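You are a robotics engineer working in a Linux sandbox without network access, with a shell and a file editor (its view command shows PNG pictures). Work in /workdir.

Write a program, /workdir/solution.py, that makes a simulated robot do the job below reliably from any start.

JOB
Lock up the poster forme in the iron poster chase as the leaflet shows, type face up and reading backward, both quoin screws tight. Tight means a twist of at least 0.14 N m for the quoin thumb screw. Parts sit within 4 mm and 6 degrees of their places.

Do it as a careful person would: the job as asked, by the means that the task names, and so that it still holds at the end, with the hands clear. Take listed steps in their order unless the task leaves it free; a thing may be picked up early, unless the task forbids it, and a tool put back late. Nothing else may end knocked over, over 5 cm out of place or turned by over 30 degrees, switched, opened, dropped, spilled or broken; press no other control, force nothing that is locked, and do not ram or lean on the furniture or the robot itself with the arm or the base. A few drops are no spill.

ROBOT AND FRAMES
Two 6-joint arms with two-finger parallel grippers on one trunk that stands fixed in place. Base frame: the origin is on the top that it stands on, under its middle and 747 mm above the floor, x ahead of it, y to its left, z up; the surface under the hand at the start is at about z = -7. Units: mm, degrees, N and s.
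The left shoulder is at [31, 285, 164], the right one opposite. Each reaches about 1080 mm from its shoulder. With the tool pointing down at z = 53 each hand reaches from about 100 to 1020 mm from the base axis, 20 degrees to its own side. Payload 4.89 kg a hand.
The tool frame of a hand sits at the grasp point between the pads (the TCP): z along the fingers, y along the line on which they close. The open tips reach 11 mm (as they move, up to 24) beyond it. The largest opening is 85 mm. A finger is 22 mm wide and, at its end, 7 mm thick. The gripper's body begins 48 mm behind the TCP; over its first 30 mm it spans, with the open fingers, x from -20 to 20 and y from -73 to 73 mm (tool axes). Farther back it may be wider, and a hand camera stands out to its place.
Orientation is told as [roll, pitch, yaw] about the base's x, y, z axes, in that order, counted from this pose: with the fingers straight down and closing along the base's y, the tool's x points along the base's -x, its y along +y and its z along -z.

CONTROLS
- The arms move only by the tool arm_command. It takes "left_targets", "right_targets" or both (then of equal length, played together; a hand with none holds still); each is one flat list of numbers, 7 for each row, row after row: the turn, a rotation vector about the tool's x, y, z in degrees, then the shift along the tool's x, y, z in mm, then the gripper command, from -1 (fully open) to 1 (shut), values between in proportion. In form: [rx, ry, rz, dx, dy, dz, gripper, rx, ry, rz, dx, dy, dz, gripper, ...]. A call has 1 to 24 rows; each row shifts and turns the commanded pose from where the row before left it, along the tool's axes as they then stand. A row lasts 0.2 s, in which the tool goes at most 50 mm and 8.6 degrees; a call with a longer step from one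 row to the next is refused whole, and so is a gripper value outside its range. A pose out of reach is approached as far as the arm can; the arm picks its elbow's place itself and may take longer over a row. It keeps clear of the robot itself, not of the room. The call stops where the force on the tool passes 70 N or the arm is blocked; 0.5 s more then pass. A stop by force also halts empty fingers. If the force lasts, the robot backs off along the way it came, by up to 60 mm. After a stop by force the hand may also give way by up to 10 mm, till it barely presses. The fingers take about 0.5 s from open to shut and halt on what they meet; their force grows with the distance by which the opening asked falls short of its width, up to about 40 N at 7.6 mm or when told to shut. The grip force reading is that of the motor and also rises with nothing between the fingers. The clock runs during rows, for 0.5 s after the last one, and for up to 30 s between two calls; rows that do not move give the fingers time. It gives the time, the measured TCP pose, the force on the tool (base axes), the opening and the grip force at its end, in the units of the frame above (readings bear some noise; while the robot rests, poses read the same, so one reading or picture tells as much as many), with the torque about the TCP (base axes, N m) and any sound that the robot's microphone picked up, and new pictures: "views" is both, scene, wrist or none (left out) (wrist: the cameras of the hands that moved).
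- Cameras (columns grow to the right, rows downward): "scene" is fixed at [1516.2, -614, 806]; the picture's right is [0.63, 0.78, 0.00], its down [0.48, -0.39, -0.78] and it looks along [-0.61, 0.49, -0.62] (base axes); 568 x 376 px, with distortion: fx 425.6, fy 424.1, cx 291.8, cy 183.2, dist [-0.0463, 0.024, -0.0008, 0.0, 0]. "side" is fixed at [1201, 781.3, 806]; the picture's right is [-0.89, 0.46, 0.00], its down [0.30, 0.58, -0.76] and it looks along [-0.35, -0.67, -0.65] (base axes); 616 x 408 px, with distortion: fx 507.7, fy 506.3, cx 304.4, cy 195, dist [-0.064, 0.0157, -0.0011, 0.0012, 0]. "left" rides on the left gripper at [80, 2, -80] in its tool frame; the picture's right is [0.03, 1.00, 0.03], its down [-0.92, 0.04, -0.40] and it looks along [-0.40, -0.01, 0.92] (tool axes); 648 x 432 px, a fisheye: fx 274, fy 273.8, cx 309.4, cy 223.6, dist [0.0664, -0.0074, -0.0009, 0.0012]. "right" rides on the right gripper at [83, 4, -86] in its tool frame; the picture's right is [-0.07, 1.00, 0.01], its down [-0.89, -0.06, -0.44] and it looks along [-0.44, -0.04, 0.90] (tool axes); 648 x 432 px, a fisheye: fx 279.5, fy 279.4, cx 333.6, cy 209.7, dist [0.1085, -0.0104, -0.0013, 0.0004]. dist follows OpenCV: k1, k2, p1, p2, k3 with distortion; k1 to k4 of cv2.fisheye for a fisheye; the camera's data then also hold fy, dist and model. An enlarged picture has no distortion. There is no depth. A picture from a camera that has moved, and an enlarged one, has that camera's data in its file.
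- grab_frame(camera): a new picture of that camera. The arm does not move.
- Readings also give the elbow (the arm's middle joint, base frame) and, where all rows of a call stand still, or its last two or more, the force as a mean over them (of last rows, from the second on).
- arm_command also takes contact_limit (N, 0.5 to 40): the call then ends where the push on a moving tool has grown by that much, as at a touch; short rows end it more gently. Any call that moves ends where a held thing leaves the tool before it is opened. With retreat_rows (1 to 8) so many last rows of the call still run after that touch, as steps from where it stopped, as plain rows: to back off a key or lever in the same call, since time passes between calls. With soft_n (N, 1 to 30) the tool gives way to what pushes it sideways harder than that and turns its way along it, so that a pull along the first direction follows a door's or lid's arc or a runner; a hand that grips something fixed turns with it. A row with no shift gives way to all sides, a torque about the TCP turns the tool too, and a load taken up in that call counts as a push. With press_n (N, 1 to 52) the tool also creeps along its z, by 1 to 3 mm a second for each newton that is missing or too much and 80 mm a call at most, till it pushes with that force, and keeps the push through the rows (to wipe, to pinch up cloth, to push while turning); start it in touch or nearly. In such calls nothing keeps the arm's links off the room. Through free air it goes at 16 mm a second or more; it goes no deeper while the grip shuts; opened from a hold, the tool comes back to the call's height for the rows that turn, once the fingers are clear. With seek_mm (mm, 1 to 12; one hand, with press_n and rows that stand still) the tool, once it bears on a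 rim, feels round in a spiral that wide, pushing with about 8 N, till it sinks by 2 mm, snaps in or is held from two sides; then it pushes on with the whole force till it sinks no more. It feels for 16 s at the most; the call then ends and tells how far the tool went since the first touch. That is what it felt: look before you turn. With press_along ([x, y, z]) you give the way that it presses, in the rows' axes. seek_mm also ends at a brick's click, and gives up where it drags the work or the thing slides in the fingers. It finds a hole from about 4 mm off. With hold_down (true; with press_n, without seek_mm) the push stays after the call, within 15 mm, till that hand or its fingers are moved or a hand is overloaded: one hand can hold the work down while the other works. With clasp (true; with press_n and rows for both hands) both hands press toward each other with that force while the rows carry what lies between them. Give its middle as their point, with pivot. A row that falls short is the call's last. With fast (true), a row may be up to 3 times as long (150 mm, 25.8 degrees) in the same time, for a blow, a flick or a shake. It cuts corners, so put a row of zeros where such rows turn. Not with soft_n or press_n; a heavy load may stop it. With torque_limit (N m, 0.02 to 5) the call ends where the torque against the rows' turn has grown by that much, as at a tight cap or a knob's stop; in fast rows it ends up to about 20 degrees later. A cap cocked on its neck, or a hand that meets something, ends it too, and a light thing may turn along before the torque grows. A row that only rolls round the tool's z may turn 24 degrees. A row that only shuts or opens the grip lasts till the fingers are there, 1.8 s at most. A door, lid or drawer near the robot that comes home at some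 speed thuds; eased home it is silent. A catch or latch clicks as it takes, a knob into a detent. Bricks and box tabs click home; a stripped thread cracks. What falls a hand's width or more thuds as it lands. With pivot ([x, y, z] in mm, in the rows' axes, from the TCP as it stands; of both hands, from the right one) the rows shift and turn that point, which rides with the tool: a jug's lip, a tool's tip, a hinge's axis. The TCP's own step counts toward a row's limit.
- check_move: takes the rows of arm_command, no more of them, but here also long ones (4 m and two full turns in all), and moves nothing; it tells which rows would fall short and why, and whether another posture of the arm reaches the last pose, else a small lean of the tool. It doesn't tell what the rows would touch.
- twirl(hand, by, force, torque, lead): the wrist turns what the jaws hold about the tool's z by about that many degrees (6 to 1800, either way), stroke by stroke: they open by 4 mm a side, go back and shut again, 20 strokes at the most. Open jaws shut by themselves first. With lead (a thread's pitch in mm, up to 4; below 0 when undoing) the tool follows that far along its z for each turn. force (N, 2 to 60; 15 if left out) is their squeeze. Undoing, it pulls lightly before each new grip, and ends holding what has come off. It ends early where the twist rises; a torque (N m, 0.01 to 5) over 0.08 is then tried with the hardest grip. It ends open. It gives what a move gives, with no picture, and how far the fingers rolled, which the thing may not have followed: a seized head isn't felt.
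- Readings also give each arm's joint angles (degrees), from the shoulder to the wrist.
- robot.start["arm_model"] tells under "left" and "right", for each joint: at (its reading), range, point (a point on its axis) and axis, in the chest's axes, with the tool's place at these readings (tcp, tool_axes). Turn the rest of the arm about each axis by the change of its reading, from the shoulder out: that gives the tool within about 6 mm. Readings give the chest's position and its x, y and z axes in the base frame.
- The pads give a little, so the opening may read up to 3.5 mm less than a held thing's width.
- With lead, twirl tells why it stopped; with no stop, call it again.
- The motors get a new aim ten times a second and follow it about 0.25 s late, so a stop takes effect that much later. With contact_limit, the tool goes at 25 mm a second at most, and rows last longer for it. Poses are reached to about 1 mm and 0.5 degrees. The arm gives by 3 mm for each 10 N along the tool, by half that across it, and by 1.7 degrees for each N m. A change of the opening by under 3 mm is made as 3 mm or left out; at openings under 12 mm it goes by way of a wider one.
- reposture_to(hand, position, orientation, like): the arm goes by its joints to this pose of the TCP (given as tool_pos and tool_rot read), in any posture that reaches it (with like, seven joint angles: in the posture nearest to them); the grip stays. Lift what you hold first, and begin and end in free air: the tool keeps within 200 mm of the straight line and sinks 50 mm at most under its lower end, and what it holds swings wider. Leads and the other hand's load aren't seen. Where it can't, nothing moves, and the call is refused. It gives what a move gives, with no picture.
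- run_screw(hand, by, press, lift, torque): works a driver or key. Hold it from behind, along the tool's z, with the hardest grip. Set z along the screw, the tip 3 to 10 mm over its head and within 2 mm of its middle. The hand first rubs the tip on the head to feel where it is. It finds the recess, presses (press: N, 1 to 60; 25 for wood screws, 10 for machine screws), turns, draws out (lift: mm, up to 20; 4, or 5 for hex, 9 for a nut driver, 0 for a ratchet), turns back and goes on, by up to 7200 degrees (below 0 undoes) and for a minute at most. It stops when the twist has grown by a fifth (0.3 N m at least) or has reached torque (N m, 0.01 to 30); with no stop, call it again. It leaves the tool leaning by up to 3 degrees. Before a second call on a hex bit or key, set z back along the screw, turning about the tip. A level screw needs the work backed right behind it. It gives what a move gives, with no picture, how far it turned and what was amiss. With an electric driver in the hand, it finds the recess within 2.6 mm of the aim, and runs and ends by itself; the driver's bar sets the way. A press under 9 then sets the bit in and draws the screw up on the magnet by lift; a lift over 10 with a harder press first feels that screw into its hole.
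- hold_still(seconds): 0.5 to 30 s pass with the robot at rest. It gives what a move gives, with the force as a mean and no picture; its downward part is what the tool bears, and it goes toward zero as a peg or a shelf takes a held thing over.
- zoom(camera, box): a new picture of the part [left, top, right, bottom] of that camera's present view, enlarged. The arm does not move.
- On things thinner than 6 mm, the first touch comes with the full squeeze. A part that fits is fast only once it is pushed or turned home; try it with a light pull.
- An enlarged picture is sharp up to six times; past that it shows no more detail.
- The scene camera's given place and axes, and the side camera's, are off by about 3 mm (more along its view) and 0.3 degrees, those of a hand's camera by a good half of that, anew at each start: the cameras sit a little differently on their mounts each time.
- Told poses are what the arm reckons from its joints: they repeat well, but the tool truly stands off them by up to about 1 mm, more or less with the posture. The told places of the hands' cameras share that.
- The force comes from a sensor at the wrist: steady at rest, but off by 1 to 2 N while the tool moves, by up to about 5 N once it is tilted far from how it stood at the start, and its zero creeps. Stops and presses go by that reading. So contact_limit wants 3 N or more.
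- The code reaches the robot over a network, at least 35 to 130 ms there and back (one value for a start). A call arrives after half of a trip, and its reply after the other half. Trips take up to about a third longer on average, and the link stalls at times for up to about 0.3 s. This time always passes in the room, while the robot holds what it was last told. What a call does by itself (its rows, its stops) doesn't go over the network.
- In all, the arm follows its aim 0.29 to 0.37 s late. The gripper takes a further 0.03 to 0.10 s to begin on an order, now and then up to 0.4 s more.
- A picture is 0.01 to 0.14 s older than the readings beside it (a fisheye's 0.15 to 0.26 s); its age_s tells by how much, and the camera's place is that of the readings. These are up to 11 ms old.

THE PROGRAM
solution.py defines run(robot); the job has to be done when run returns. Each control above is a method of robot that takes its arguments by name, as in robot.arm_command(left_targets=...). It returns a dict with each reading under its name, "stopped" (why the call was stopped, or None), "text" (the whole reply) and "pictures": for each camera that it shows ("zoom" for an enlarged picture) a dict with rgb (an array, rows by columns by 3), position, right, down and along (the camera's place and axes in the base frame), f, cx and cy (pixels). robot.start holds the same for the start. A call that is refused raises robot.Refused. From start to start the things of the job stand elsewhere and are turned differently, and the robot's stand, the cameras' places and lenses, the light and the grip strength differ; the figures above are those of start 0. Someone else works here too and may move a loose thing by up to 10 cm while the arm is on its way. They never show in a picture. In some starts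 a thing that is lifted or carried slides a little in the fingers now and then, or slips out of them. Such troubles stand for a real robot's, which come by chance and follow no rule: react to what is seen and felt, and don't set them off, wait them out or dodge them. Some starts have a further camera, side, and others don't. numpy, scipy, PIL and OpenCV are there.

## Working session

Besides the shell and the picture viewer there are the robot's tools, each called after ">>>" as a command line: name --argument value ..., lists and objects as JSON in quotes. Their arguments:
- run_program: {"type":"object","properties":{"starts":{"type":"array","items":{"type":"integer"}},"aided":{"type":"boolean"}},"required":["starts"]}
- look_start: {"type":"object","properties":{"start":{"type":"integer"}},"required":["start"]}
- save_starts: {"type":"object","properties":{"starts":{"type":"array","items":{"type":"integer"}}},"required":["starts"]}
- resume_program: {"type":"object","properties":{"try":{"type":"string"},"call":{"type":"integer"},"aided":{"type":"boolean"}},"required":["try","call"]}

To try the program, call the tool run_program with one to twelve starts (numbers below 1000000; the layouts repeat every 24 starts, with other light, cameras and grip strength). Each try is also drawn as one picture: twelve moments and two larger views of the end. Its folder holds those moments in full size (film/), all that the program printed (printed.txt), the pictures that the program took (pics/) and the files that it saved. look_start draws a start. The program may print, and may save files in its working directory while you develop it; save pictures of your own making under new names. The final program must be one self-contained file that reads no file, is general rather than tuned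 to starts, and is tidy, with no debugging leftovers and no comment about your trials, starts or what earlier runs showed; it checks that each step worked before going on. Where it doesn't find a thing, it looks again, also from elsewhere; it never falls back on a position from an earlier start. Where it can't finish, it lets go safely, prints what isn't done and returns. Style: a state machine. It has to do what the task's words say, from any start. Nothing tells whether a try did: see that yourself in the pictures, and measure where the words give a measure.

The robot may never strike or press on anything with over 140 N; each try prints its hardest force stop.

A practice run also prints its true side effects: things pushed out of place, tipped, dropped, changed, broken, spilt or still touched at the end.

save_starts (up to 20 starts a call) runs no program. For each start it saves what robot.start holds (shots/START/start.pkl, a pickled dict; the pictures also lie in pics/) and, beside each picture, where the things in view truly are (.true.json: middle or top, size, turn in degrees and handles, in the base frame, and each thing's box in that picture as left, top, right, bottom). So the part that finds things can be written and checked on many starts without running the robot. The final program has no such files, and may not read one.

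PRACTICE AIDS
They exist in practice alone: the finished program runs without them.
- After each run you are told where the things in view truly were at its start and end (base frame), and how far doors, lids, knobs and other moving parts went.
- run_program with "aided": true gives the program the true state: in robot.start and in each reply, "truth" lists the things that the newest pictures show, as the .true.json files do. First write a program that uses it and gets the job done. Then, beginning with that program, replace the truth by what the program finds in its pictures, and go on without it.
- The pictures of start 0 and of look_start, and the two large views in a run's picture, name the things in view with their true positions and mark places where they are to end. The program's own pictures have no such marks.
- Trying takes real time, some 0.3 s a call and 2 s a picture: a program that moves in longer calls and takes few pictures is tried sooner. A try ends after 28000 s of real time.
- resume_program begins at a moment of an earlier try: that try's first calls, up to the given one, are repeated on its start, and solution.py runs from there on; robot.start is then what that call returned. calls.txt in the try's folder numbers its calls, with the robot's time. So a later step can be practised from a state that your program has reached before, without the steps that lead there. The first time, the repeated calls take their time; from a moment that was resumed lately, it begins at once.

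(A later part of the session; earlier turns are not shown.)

View /workdir/v/a.png

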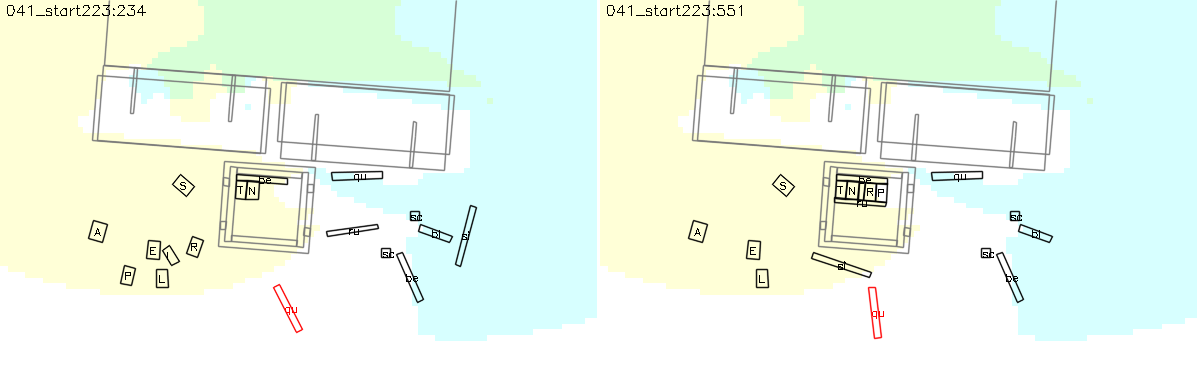

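```bash
cd /workdir && cat src/60_grasps.py
```

```text
# ----------------------------------------------------------------------------
# Choosing grasps, and where to put a part down to take it anew
# ----------------------------------------------------------------------------
HOVER, PAD_DEPTH, FINGER_GAP, SHALLOW = 40.0, 9.0, 16.0, 6.5
STANDOFF = 60.0  # from where a hand comes in to take a part over
MARGIN, LEAST_MARGIN = 6.0, 2.5  # the room that an arm keeps round it: as a rule, and where there is no other way
DETOUR = 300.0  # the cost of putting a part down and taking it anew


@dataclass(eq=False)
class Grasp:
    """The tool's pose in a part's frame when the jaws are shut on it."""
    pose: np.ndarray
    width: float
    cost: float
    lean: tuple = (0, 0, 0)

    @property
    def squared(self):
        """The grasp once the jaws have turned the part square to them."""
        pads = shift(Z * (tip_reach(self.width) - PAD_DEPTH))
        return Grasp(self.pose @ pads @ turn(self.lean) @ inverse(pads), self.width, self.cost)

    def suits(self, rest):
        """Whether the gripper stays clear of the ground when the part rests so."""
        tool = rest @ self.squared.pose
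        balls = placed_balls(tool[None], hand_balls(self.width))[0]
        return (balls[:, 2] - balls[:, 3]).min() > 10 and carry(tool, tip_corners(self.width))[:, 2].min() > 1.5


def bite(width, tip, tilt=0.0, flip=0.0):
    """The tool over the origin, closing along y, with its lowest corner at the height `tip`."""
    angle = np.radians(abs(tilt))
    height = tip + PAD_DEPTH * np.cos(angle) + FINGER_WIDTH / 2 * np.sin(angle)
    return shift(Z * height) @ turn(Y * tilt) @ turn(Z * flip) @ DOWN @ shift(Z * (PAD_DEPTH - tip_reach(width)))


def head_grasps(part, yaws, tilts):
    """Grasps across a screw's head; the tilts count from its axis."""
    width, middle = part.shape.size[0], part.shape.solids[0].pose[:3, 3]
    jaws = DOWN @ shift(Z * (3.5 - tip_reach(width)))
    return [Grasp(flat(*middle, yaw) @ turn(Y * tilt) @ turn(Z * flip) @ jaws, width, abs(tilt))
            for yaw, tilt, flip in itertools.product(yaws, tilts, (0, 180))]


def tip_corners(opening):
    return np.vstack([box.points(1e3) for box in fingers(opening)[::2]])


def screw_grasps(part, rest):
    """The grasps across a screw's head that come from above, raised where the tips would touch the bench."""
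    grasps = []
    for grasp in head_grasps(part, range(0, 180, 15), range(-180, 180, 10)):
        tool = rest @ grasp.pose
        if abs(tool[2, 1]) < 0.3 and tool[2, 2] < -0.45:
            rise = max(2.5 - carry(tool, tip_corners(grasp.width + 8))[:, 2].min(), 0)
            cost = 100 * (1 + tool[2, 2] + abs(tool[2, 1])) + 4 * rise
            grasps.append(Grasp(inverse(rest) @ shift(Z * rise) @ tool, grasp.width, cost))
    return grasps


def carrying_grasps(part, rest):
    """The ways to take a part squarely when it lies on one of its faces."""
    if part.kind == "screw":
        return screw_grasps(part, rest)
    box, grasps = part.boxes(np.eye(4))[0], []
    size, middle = np.abs(rest[:3, :3] @ (2 * box.half)), carry(rest, box.pose[:3, 3])
    tips = [2.5, 6.0]
    for yaw in (0, 90):
        length, width = size[1::-1] if yaw == 90 else size[:2]
        endwise = abs(toward(yaw + 90) @ rest[:3, 2]) > 0.5
        if width > 60:
            continue
        offsets = np.array([0, -1, 1]) * min(length / 3.5, 8)
        if length > 60:
            offsets = np.linspace(-1, 1, 7) * (length / 2 - 10)
        for offset, tilt, flip, tip in itertools.product(offsets, range(-55, 56, 11), (0, 180), tips):
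            if not (endwise and part.kind == "quoin" and abs(offset) < 25):
                pose = inverse(rest) @ flat(*middle[:2], 0, yaw) @ shift(X * offset) @ bite(width, tip, tilt, flip)
                grasps.append(Grasp(pose, width, abs(tilt) / 2 + abs(offset) + 8 * (tip - tips[0])))
    return grasps


def leaning_grasps(part, rest):
    """Grasps whose jaws come down a little askew, for a narrow part that no hand can take squarely."""
    grasps = []
    for grasp, angle in itertools.product(carrying_grasps(part, rest)[::2], (-12, -6, 6, 12)):
        if grasp.width < 22 and part.kind != "screw":
            tool, pads = rest @ grasp.pose, shift(Z * (tip_reach(grasp.width) - PAD_DEPTH))
            lean = angle * np.cross(tool[:3, 1], Z) @ tool[:3, :3]
            rise = np.radians(abs(angle)) * (grasp.width / 2 + 11)
            pose = inverse(rest) @ shift(Z * rise) @ tool @ pads @ turn(-lean) @ inverse(pads)
            grasps.append(Grasp(pose, grasp.width, grasp.cost + 4 * abs(angle), lean))
    return grasps


def passing_holds(part, rest, arms):
    """A sample of the ways to take a part on one face that also let it stand upright."""
    grasps = [grasp for grasp in carrying_grasps(part, rest) if grasp.suits(rest) and grasp.suits(part.rests()[0])]
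    return thinned(sorted(((grasp.cost, arm, grasp, None) for grasp in grasps for arm in arms), key=first), 30)


@dataclass
class Setting:
    """How a part goes into the chase: the grasps that suit, and the poses at which it is let go."""
    grasps: list
    poses: list
    nudges: tuple = ((0, 0),)  # shifts to try in turn if it doesn't go down
    slid: bool = False
    drop: float = 0.0

    @staticmethod
    def of(part, bench):
        """Most parts are slid along their row in the jaws, a finger's room off, to be pushed across it later.

        The last two sticks have no such room and are let go just over it; a quoin is held by its boss.
        """
        (_, width, height), scale = 2 * part.shape.solids[0].half, bench.scale
        tilts, offsets, yaws, spins, tip = (0, -9, 9, -18, 18, -27, 27), (0, -12, 12), (0,), (0, 180), 2.5
        nudges, slid, drop, start = ((0, 0), (2.5, 0), (6, 0)), True, 0.0, [2.5, -FINGER_GAP, 0]
        if part.kind in GLYPHS:
            offsets, spins = (0, -5, 5), (0, 180) if part.kind == "I" else (0,)
        elif part.kind == "quoin":
            width, tip, slid, start = 2 * scale * BOSS_RADIUS, height + 1.2, False, 0 * X
            tilts, offsets, yaws = (0, -6, 6), (0,), (0, 90)
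            nudges = ((0, 0), (0, -0.9), (0, 0.9), (-1, 0), (1, 0))
        elif part.kind == "screw":
            grasps = head_grasps(part, range(0, 180, 30), (0, -15, 15, -30, 30, -45, 45, -55, 55))
            return Setting(grasps, [part.place @ turn(Z * spin) for spin in range(0, 360, 20)])
        elif part in map(first, bench.locks()):
            tip, slid = height - SHALLOW, False
            drop = scale * TYPE_HIGH + 1.2 - tip
            nudges, start = ((0, 0), (0, -2)), [3.5, -3, drop] if part.kind == "beech stick" else [0, -5.5, drop]
        grasps = [Grasp(turn(Z * yaw) @ shift(X * offset) @ bite(width, tip, tilt, flip), width,
                        abs(tilt) + abs(offset) + yaw / 6)
                  for yaw, offset, tilt, flip in itertools.product(yaws, offsets, tilts, (0, 180))]
        return Setting(grasps, [part.place @ flat(*start, spin) for spin in spins], nudges, slid, drop)


@dataclass
class Move:
    """One hand takes a part to a pose: its place, given a setting, or else a stage. With no goal it keeps it.

    Given an onward move, the goal is in the air, where the other hand takes the part over.
    """
    arm: Arm
    part: Part
    grasp: Grasp
    goal: np.ndarray
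    cost: float = 0.0
    setting: Setting = None
    onward: "Move" = None


class Planner:
    def __init__(self, rig):
        self.rig, self.bench = rig, rig.bench
        self.margin = MARGIN
        self.reached = {}
        self.failed = []  # poses of the tool at which a part could not be taken
        self.blocked = []  # boxes where a part could not be put down

    def in_reach(self, part, pose=None):
        """Whether a hand could take the part, where it lies or at a pose, if no other part were in the way."""
        pose = part.pose if pose is None else pose
        key = part.kind, pose.tobytes()
        if key not in self.reached:
            rest = Part(part.kind, part.shape, pose).rest
            grasps = carrying_grasps(part, rest) + leaning_grasps(part, rest)
            self.reached[key] = any(self.costs(arm, part, [pose], grasps, 8, 8, self.bench.parts).min() < np.inf
                                    for arm in self.rig.arms)
        return self.reached[key]

    def costs(self, arm, part, poses, grasps, spare=6.0, margin=6.0, without=()):
        """For each pose of the part and each grasp, how awkward it is; infinite where it can't be."""
        space, table = self.rig.space(arm, [part, *without]), np.full((len(poses), len(grasps)), np.inf)
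        for width in {grasp.width for grasp in grasps}:
            which = [index for index, grasp in enumerate(grasps) if grasp.width == width]
            tools = (np.array(poses)[:, None] @ np.array([grasps[index].pose for index in which])).reshape(-1, 4, 4)
            postures, costs = arm.linkage.postures(tools), np.full(len(tools), np.inf)
            room = space.arm_room(postures, width + 16)
            free = room > margin
            room[free] = np.minimum(room[free], space.arm_room(postures[free] + [0, 0, HOVER, 0, 0, 0], width + 35))
            free = room > margin
            if free.any():
                space.floor -= 10
                tips = space.tip_room(tools[free], [*fingers(width), *fingers(width + spare)])
                space.floor += 10
                lowest = tools[free, 2] @ np.insert(tip_corners(width), 3, 1, 1).T
                tips[lowest.min(1) < space.floor + 1.5] = 0
                strain = 2 * np.maximum(18 - room[free], 0) + 3 * np.maximum(5 - tips, 0)
                costs[free] = np.where(tips > 0.2, strain + awkwardness(postures[free]), np.inf)
            failures = sum(norm(((tools - tool) * [60, 60, 60, 1]).reshape(-1, 16)) < 25 for tool in self.failed)
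            table[:, which] = np.where(failures < 2, costs + 60 * failures, np.inf).reshape(len(poses), -1)
        return table + [grasp.cost for grasp in grasps]

    def holds(self, part, poses, grasps, spare=6.0, margin=None):
        """Each way to hold the part at one of the poses, as cost, arm, grasp and pose, the best first."""
        found = []
        for arm in self.rig.arms:
            table = self.costs(arm, part, poses, grasps, spare, margin or self.margin)
            found += [(column.min(), arm, grasp, poses[column.argmin()])
                      for grasp, column in zip(grasps, table.T) if column.min() < np.inf]
        return sorted(found, key=first)

    def first_holds(self, part):
        """The ways to take a part where it lies."""
        return (self.holds(part, [part.pose], carrying_grasps(part, part.rest))
                or self.holds(part, [part.pose], leaning_grasps(part, part.rest)))

    def best_holds(self, part, poses, holds, margin):
        """For each pose, the least cost among the holds, and which hold has it."""
        table = np.full((len(poses), len(holds)), np.inf)
        for arm in self.rig.arms:
            which = [index for index, hold in enumerate(holds) if hold[1] is arm]
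            if which and len(poses):
                grasps = [holds[index][2].squared for index in which]
                table[:, which] = self.costs(arm, part, poses, grasps, 14, margin)
        table += [hold[0] for hold in holds]
        return table.min(1), table.argmin(1)

    def stages(self, part, rest, shun):
        """Free poses on the bench or in the chase for a part on one face, in batches, those on its way first."""
        bench = self.bench
        spots = carry(bench.chase, lattice(np.arange(-520, 521, 26), np.arange(-260, 201, 26), [0]).reshape(-1, 3))
        spots[:, 2] = bench.ground(spots)
        yaws = heading(bench.chase[:, 0]) + np.arange(0, 360, 15)
        poses = flats(*spots.T, yaws[:, None]).reshape(-1, 4, 4) @ rest
        levels, hull = poses[:, 2, 3] - rest[2, 3], part.shape.hull
        cores = placed_balls(poses, np.insert(Box(hull.pose, hull.half * 0.6).points(25), 3, 0, 1))[..., :3]
        free = (bench.supports(cores) & (np.abs(bench.ground(cores) - levels[:, None]) < 1)).all(1)
        for level in set(np.rint(levels[free])):
            on_it = free & (np.rint(levels) == level)
            low = [box for box in bench.low([part]) if box.points(1e4)[:, 2].max() > level + 1.5]
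            space = Space(None, [TRUNK, *BASES, *bench.tall(), *shun, *self.blocked[-3:]], low, level - 30, None)
            free[on_it] = space.tip_room(poses[on_it], [hull], 14) > 9
        poses = poses[free]
        detour = norm(poses[:, :3, 3] - part.middle) + 1.3 * norm(poses[:, :3, 3] - part.place[:3, 3])
        detour += 60 * np.random.default_rng().random(len(poses)) + 8 * levels[free]
        return np.array_split(poses[np.argsort(detour)], len(poses) // 200 + 1)

    def stage(self, part, rest, starts, onward=(), cost=0.0, shun=()):
        """The move that takes a part by one of the first holds to a stage where one of the onward ones suits."""
        starts = thinned([start for start in starts if start[2].suits(rest)], 30)
        for margin, batch in itertools.product((10, self.margin), self.stages(part, rest, shun) if starts else ()):
            there, which = self.best_holds(part, batch, starts, margin)
            batch, there, which = (values[there < np.inf] for values in (batch, there, which))
            total = there + (self.best_holds(part, batch, onward, margin)[0] if onward else 0)
            if (total < np.inf).any():
                _, arm, grasp, _ = starts[which[total.argmin()]]
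                return Move(arm, part, grasp, batch[total.argmin()], cost + total.min())
        return None

    def move_toward(self, part, ends, setting=None):
        """The first move on a part's way into one of the holds; None if no hand can take it."""
        grasps = list(dict.fromkeys(end[2] for end in ends if abs((part.pose @ end[2].pose)[2, 1]) < 0.05))
        starts = {start[1:3]: start[0] for start in self.holds(part, [part.pose], grasps)}
        direct = [Move(arm, part, grasp, goal, cost + starts[arm, grasp], setting)
                  for cost, arm, grasp, goal in ends if (arm, grasp) in starts]
        if direct:
            return min(direct, key=lambda move: move.cost)
        starts = self.first_holds(part)
        if not starts:
            return None
        upright, *others = part.rests()
        arms = {end[1] for end in ends}
        plans = [(upright, thinned(ends, 12))]
        if setting or arms.isdisjoint(start[1] for start in starts):
            plans += [(upright, passing_holds(part, upright, arms))]
        if setting:
            plans += [(upright, []), *((rest, passing_holds(part, rest, self.rig.arms)) for rest in others)]
        moves = (self.stage(part, rest, starts, onward, DETOUR * count)
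                 for count, (rest, onward) in enumerate(plans, 1) if onward or rest is upright)
        move = next(filter(None, moves), None)
        if move is None or (move.cost > 3 * DETOUR and self.margin < MARGIN):
            return self.hand_over(part, starts, ends, setting) or move
        return move

    def meeting(self, part, grasps):
        """A low pose in the air at which both arms can hold a part, each by its grasp; None if there is none."""
        (right, left), bench = self.rig.arms, self.bench
        hands = [placed_balls(grasp.pose[None], hand_balls(grasp.width + 20)) for grasp in grasps.values()]
        across = (grasps[left].pose - grasps[right].pose)[:3, 3]
        if norm(across) < 50 or gaps(hands[0], hands[1][0]) < 30:
            return None
        up = -unit(grasps[left].pose[:3, 2] + grasps[right].pose[:3, 2])
        ahead, frame = unit(np.cross(across, up)), np.eye(4)
        frame[:3, :3] = [ahead, np.cross(up, ahead), up]
        spots = lattice(range(400, 1001, 50), (-140, -70, 0, 70, 140), bench.top + np.arange(110, 400, 45))
        turns = lattice((0, -20, 20), (0, -20, -40), (0, -35, 35)).reshape(-1, 3)
        spots, ways = spots.reshape(-1, 3), np.array([turn(vector) @ frame for vector in turns])
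        poses = (flats(*spots.T, 0)[:, None] @ ways).reshape(-1, 4, 4)
        costs = np.add.outer(spots[:, 2] + 200 * ~bench.supports(spots) + 50 * bench.in_chase(spots), norm(turns))
        poses = poses[np.argsort(costs.ravel())]
        for (arm, grasp), back in itertools.product(grasps.items(), (0, STANDOFF)):
            space, tools = self.rig.space(arm, [part]), poses @ grasp.pose @ shift(Z * -back)
            free = space.arm_room(arm.linkage.postures(tools), grasp.width + 20) > 20
            poses = poses[free & (space.tip_room(poses, [part.shape.hull.grown(20)], 30) > 25)]
        for pose in poses:
            balls = [arm.balls(arm.linkage.postures(pose @ grasp.pose)[0]) for arm, grasp in grasps.items()]
            if gaps(balls[0][None], balls[1]) > 25:
                return pose
        return None

    def hand_over(self, part, starts, ends, setting):
        """The move that passes a long part to the other hand, for one of the holds or else to lay it down upright."""
        if part.kind not in RAKES:
            return None
        onward = [Move(arm, part, grasp, goal, cost, setting) for cost, arm, grasp, goal in thinned(ends, 12)]
        if part.rest[2, 2] < 0.9:
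            onward += [Move(arm, part, grasp, None, cost + DETOUR)
                       for cost, arm, grasp, _ in passing_holds(part, part.rests()[0], self.rig.arms)]
        pairs = itertools.product(thinned(starts, 30), onward)
        for (cost, arm, grasp, _), move in sorted(pairs, key=lambda pair: pair[0][0] + pair[1].cost):
            pose = None if arm is move.arm else self.meeting(part, {arm: grasp.squared, move.arm: move.grasp})
            if pose is not None:
                return Move(arm, part, grasp, pose, cost + move.cost + 2 * DETOUR, onward=move)
        return None

    def lay_down(self, arm):
        """A move that frees a hand of what it holds, level or else one end first; None if there is none."""
        part = arm.held
        held = [(0.0, arm, Grasp(inverse(arm.hold), arm.gripped, 0.0), None)]
        ways = [rest @ turn(pitch * arm.hold[1, :3]) for pitch in (0, 8, -8, 18, -18, 35, -35) for rest in part.rests()]
        ways = [shift(Z * -carry(way, part.shape.edges)[..., 2].min()) @ way for way in ways]
        moves = (self.stage(part, shift(Z * height) @ way, held, shun=shun)
                 for way in ways for height in (0, 4, 8) for shun in ([self.bench.plate], []))
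        return next(filter(None, moves), None)

    def clear_away(self, part, shun=()):
        """A move that takes a part to the open bench, off the boxes to shun; None if there is none."""
        holds = self.first_holds(part)
        return self.stage(part, part.rest, holds, shun=[self.bench.plate, *shun]) if holds else None

    def make_room(self, part):
        """A move that takes the nearest of the loose parts round this one away, or None."""
        moves = (self.clear_away(other, [part.hull.grown(130)]) for other in self.bench.crowding(part))
        return next(filter(None, moves), None)

    def next_move(self, part):
        """The move that brings a part nearer to its place, or None if no hand can take it."""
        setting = Setting.of(part, self.bench)
        ends = self.holds(part, setting.poses, setting.grasps, 3.5)
        if not ends:
            raise Setback(f"no hand can get the {part.kind} to its place")
        if part.kind != "screw" or part.pose[2, 2] > -0.9:
            return self.move_toward(part, ends, setting)
        for _ in range(12):  # a screw on its head can be tipped to any side
            part.pose = part.pose @ turn(Z * 150)
            move = self.move_toward(part, ends, setting)
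            if move:
                return move
        return None

    def turning_hold(self, screw, pose):
        """The arm and the grasp with which a screw can be run down to this pose, as nearly along it as can be."""
        for margin, tilt in ((2, 0), (2, 2), (2, 4), (-4, 4)):
            holds = self.holds(screw, [pose], head_grasps(screw, range(0, 180, 15), {-tilt, tilt}), margin=margin)
            if holds:
                return holds[0][1:3]
        raise Setback("no hand can get over the screw", 7)

    def push_styles(self, part):
        """The ways to hold the fingers against a part, as the tool's pose, the opening and a cost."""
        wall, height = self.bench.scale * LOW, 2 * part.shape.solids[0].half[2]
        styles = [(90, opening, tip, cost) for opening in (0, 32)
                  for tip, cost in ((2.5, 10), (wall - 3.2, 20), (wall + 1.2, 25)) if tip < height - 2]
        if part.kind not in GLYPHS:  # the fingers' flat sides push low down, so that a narrow part doesn't tip
            styles += [(0, 50, 2, -20), (0, 16, 2, -12), (25, 0, 2, -8), (-25, 0, 2, -8), (0, 50, wall - 3.2, 20)]
        return [(turn(Z * yaw) @ bite(opening, tip, tilt, flip), opening, cost + opening / 20 + abs(tilt))
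                for (yaw, opening, tip, cost), tilt, flip in itertools.product(styles, range(-24, 25, 8), (0, 180))]

    def push(self, part, way):
        """The best way to push a part in the chase home, as arm, first pose, opening and stroke; None if none."""
        body, offers = part.shape.solids[0].at(part.pose), []
        frame = flat(*body.pose[:2, 3], self.bench.chase[2, 3], heading(way))
        outline, heights = carry(inverse(frame), body.points(5)), (part.shape.size[2], 2 * body.half[2])
        depth, breadth, _ = np.abs(frame.T @ part.place)[:3, :3] @ body.half
        home = carry(inverse(frame), part.place[:3, 3])[0] - depth
        for aside in breadth * np.array([0, -0.3, 0.3, -0.65, 0.65]):
            for style, opening, cost in self.push_styles(part):
                pose = shift(Y * aside) @ style
                points = carry(pose, np.vstack([box.points(2) for box in fingers(opening)]))
                front, low_front = (points[points[:, 2] < height, 0].max() for height in heights)
                back = outline[np.abs(outline[:, 1] - aside) < np.ptp(points[:, 1]) / 2 + 3, 0].min()
                poses = np.array([frame @ shift(X * (x - front - 2)) @ pose for x in np.linspace(back, home, 3)])
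                for arm in self.rig.arms:
                    space = self.rig.space(arm, [part])
                    room = space.arm_room(arm.linkage.postures([*poses, shift(Z * HOVER) @ poses[0]]), 60).min()
                    if room > 5 and space.tip_room(poses, fingers(opening)).min() > 0.8:
                        strain = cost + 2 * max(15 - room, 0) + 2 * (front - low_front)
                        strain += norm((arm.linkage.postures(poses)[0] - arm.posture) * EFFORT) / 50
                        offers.append((strain, arm, poses[0], opening, home - back + 2 + front - low_front))
            if offers:
                return min(offers, key=first)[1:]
        return None

    def drag(self, part, way):
        """How to draw a part along with the finger tips on its top, as arm, pose and stroke; None if none."""
        spot, offers = part.middle + 2 * way + Z * np.ptp(part.hull.points(1e3)[:, 2]) / 2, []
        for arm, tilt, flip, length in itertools.product(self.rig.arms, range(-24, 25, 8), (0, 180), (12, 7, 3)):
            pose = flat(*spot, heading(way) + 90) @ bite(0, 0, tilt, flip)
            space, poses = self.rig.space(arm, [part]), [pose, shift(way * length) @ pose, shift(Z * HOVER) @ pose]
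            room = space.arm_room(arm.linkage.postures(poses), 60).min()
            if room > 5 and space.tip_room(poses, fingers(0)).min() > 0:
                offers.append((abs(tilt) - length, arm, pose, way * length))
        return min(offers, key=first)[1:] if offers else None

    def drag_clear(self, part, attempt):
        """One of the drags that free a part in the chase from the walls and its neighbours; None if there is none."""
        chase, outline = self.bench.chase, part.hull.points(10)
        beside = [box for box in self.bench.low([part]) if box.pose[2, 3] > chase[2, 3]]
        ways = sorted((chase[:3, :3] @ toward(yaw) for yaw in range(0, 360, 45)),
                      key=lambda way: sum(np.exp(-box.distance(outline + 12 * way) / 6).sum() for box in beside))
        return next(filter(None, (self.drag(part, way) for way in np.roll(ways[:4], -attempt, 0))), None)


def spread_out(total, count):
    """Indices of the first few entries of a ranked list, and of a sample of the rest."""
    return np.unique(np.minimum(np.arange(count) + np.linspace(0, 1, count) ** 3 * max(total - count, 0), total - 1)
                     .astype(int))


def thinned(holds, count):
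    """A sample of each arm's ranked holds."""
    kept = []
    for arm in dict.fromkeys(hold[1] for hold in holds):
        own = [hold for hold in holds if hold[1] is arm]
        kept += [own[index] for index in spread_out(len(own), count)]
    return kept
```

```bash
cd /workdir && cat t_job.py; sed -n 95,145p src/20_models.py; for s in 7 31 55 79 103 127 151 175 199 223; do for d in runs/*_start$s; do [ -f $d/log.txt ] && echo $d $(grep -c swept $d/log.txt) $(tail -1 $d/printed.txt | cut -c1-100); done; done 2>/dev/null
```

```text
from off import *
import off
from multiprocessing import Pool
cv2.setNumThreads(1)
off.note=off.say=lambda *a:None
def pickworld(s):
    G=[os.path.basename(g) for g in sorted(glob.glob('runs/03[56]_*')+glob.glob('runs/04*')) if int(g.split('start')[1])%24==s%24 and 'calibrated' in open(g+'/log.txt').read(900)]
    k=s//24%(len(G)+1)
    if not k: return world(s%24)
    S=pickle.load(open(f'runs/{G[k-1]}/S.pkl','rb')); return world(s%24,next(S[n] for n in sorted(S) if sum(q is not None for _,q in S[n]['parts'])>10))
def one(s):
    job=pickworld(s); b=job.bench; out=[]; t0=time.time(); rng=np.random.default_rng(s); P=job.planner
    off.print=lambda *a: out.append('<'+a[0][:60]+'>') if a[0].startswith(('Set','Not')) else None
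    def scatter(p,c,r):
        while True:
            T=flat(*(c[:2]+rng.uniform(.4,1)*r*toward(rng.uniform(0,360))[:2]),b.top,rng.uniform(0,360) if p.pose is None else heading(p.pose[:,0])+rng.uniform(-20,20))
            if not any(p.shape.hull.grown(8).at(T).meets(x) for x in b.low([p])+BASES) and min(norm(T[:2,3]-[60,y]) for y in(420,-420))<1075: p.pose=T; return
    for p in b.steps:
        if p.pose is None: scatter(p,carry(b.chase,[400,-40,0]),150)
    if s>=24:
        for i in rng.choice(17,3,replace=False): scatter(b.steps[i],b.steps[i].middle,90)
    b.note_extent()
    class H:
        def pick(s,arm,p,g): arm.held,arm.hold,arm.gripped=p,inverse(g.squared.pose),g.width; out.append(p.kind[:2]+':'+arm.name[0]+'~'*any(g.lean))
        def put_aside(s,m): m.arm.held=None; m.part.pose=m.goal; out[-1]+='b' if b.in_chase(m.part.middle) else '_'
        def put_in(s,m):
            m.arm.held=None; m.part.pose=b.settled(m.part,shift(-2.5*m.setting.slid*m.part.place[:3,0])@m.goal); out.pop()
        def hand_over(s,m): m.arm.held=None; out.append('HAND'); s.pick(m.onward.arm,m.part,m.onward.grasp)
        def seat(s,m): m.arm.held=None; m.part.pose=m.part.place@shift(-7*Z); out.pop()
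        def tighten(s,p,q):
            a,g=P.turning_hold(p,p.place@shift(-13.5*Z)); out.extend([f'<tilt {g.cost}>']*(g.cost>0))
            p.home=True
        def push(s,p,way,short,*a): p.pose=shift(way*(way@(p.place-p.pose)[:3,3]-short))@p.pose; p.home=not short
        def look_at(s,*a): pass
        def drag(s,p,arm,pose,way): p.pose=shift(way)@p.pose; out.append("drag")
        def sweep(s,k):
            p=k.part; p.pose=k.end; c=p.middle
            for _ in range(20):
                a=(2+.05*norm(k.way))*(3 if rng.random()<.15 else 1); T=flat(*(c[:2]+a*rng.normal(size=2)),0,a*rng.normal())@shift(-c*[1,1,0])@k.end
                if not any(p.shape.hull.at(T).meets(x) for x in b.low([p,k.arm.held])): p.pose=T; break
            out.append(f'({k.part.kind[:2]}{k.gain:.0f})')
    job.hands=H(); job.raking_from=int(os.environ.get("RF",job.raking_from))
    def inspect(): job.inspected=job.part.kind if job.part else 'all'; return State.CHOOSE
    job.inspect=inspect; job.leave=lambda:State.END; job.recover=lambda:job.free_hand(job.busy_arm) if job.busy_arm else State.CHOOSE; off.PATIENCE=15
    job.run(State.CHOOSE); ok=all(p.near_place(4,6) for p in b.steps)
    print(s,'ok' if ok else 'FAIL',f(time.time()-t0,0),' '.join(out)[:400],flush=True)
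    if not ok: cv2.imwrite(f'v/rake{s}.png',plot(job,[p for p in b.loose() if not P.in_reach(p,p.pose)])); pickle.dump([p.pose for p in b.parts],open(f'v/fail{s}.pkl','wb'))
with Pool(2) as P: P.map(one,[int(a) for a in sys.argv[1:]] or range(24),1)
    (a, b), outside = INSIDE / 2, INSIDE + 2 * WALL
    walls = [Box.between([side * a, -b - WALL, 0], [side * (a + WALL), b + WALL, LOW]) for side in (-1, 1)]
    walls += [Box.between([-a, side * b, 0], [a, side * (b + WALL), LOW]) for side in (-1, 1)]
    walls += [Box.between([side * (a + WALL), y - 11, 0], [side * (a + WALL + 16), y + 11, 14])
              for side in (-1, 1) for y in (-60, 60)]
    edges = [*rectangle(*(INSIDE + 0.1), 1.3), *rectangle(*(INSIDE + 0.7), LOW), *rectangle(*(outside - 0.5), LOW),
             *rectangle(*PLATE, 0)]
    return Shape([*walls, Box.standing(*PLATE, -PLATE_THICKNESS, 0)], edges)


def card():
    """A standing card, from the middle of its lower edge; it leans toward x."""
    face = Box.standing(0.5, CARD_WIDTH, 0, CARD_SLANT).at(shift(3.5 * Z) @ turn(Y * CARD_LEAN))
    foot = Box.standing(CARD_DEPTH, CARD_WIDTH, 0, 3.5).at(shift(X * CARD_DEPTH / 2))
    struts = [Box.between([-40, y - 4, 0], [0, y + 4, 200]).at(shift(X * CARD_DEPTH) @ turn(Y * -24))
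              for y in (-126, 126)]
    edges = loop(face.points(1e3)[[0, 1, 3, 2]]) + loop(foot.points(1e3)[[3, 7, 5, 1]])[:3]
    return Shape([face, foot, *struts], edges)


SHAPES = {
    **{name: letter(name) for name in GLYPHS},
    "beech stick": boxy(Box.standing(141.2, 17, 0, LOW)),
    "side stick": boxy(Box.standing(167.3, 16, 0, LOW)),
    "rule": boxy(Box.standing(141.2, 12, 0, SHOULDER), edges=rectangle(141.2, 4, TYPE_HIGH)[1::2]),
    "quoin": boxy(Box.standing(140, 20, 0, LOW), solids=drum(BOSS_RADIUS, LOW, BOSS_TOP),
                  edges=circle(BOSS_RADIUS, BOSS_TOP) + circle(3.35, BOSS_TOP)),
    "screw": Shape([*drum(HEAD_RADIUS, STEM, SCREW_TOP), Box.standing(4, 4, 0, STEM)],
                   circle(HEAD_RADIUS, SCREW_TOP) + circle(HEAD_RADIUS, STEM) + circle(3, 0)
                   + [([x, 0, STEM], [x, 0, SCREW_TOP]) for x in (-HEAD_RADIUS, HEAD_RADIUS)]
                   + [([x, 0, 0], [x, 0, STEM]) for x in (-3, 3)]),
    "block": boxy(Box.standing(91.5, 35.2, 0, 19.5)),
}
CHASE, CARD = chase(), card()

# The turns that lay a thing on each face on which it can rest, upright first
FACES = {
    **{name: [0 * X, 90 * Y, -90 * Y, 180 * Y, 90 * X, -90 * X] for name in GLYPHS},
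    "beech stick": [0 * X], "side stick": [0 * X], "rule": [0 * X, 90 * X], "quoin": [0 * X, 90 * X],
    "screw": [0 * X, 55 * X, 90 * X, 180 * X], "block": [0 * X, 90 * X],
}
ANY_WAY_UP = ("screw", "block")  # the others lie upright unless they have fallen
# The least and the most redness and yellowness of each material
TINTS = {
    "black ink": [(-0.2, -0.2), (0.24, 0.2)], "red ink": [(0.27, -0.25), (2, 0.42)], "wood": [(-0.1, 0.12), (0.55, 1)],
    "beech stick": [(-0.08, 0.03), (0.3, 0.32)], "side stick": [(0.38, -0.2), (2, 0.33)],
    "rule": [(-0.1, 0.22), (0.6, 2)], "quoin": [(-0.4, -0.4), (0.1, 0.07)],
    "screw": [(-0.05, 0.14), (0.62, 2)], "block": [(-0.08, 0.05), (0.35, 0.5)],
}


runs/026_start79 2 Not done: the beech stick is not in its place {11: 12}
runs/029_start127 5 locked {7: 2, 11: 3, 12: 2}
runs/035_start175 2 Not done: the beech stick is not in its place {6: 2, 7: 2, 11: 22}
runs/036_start199 3 locked {6: 2, 7: 3, 11: 2}
runs/041_start223 4 Not done: the beech stick is not in its place {3: 5, 6: 2, 11: 24}
```

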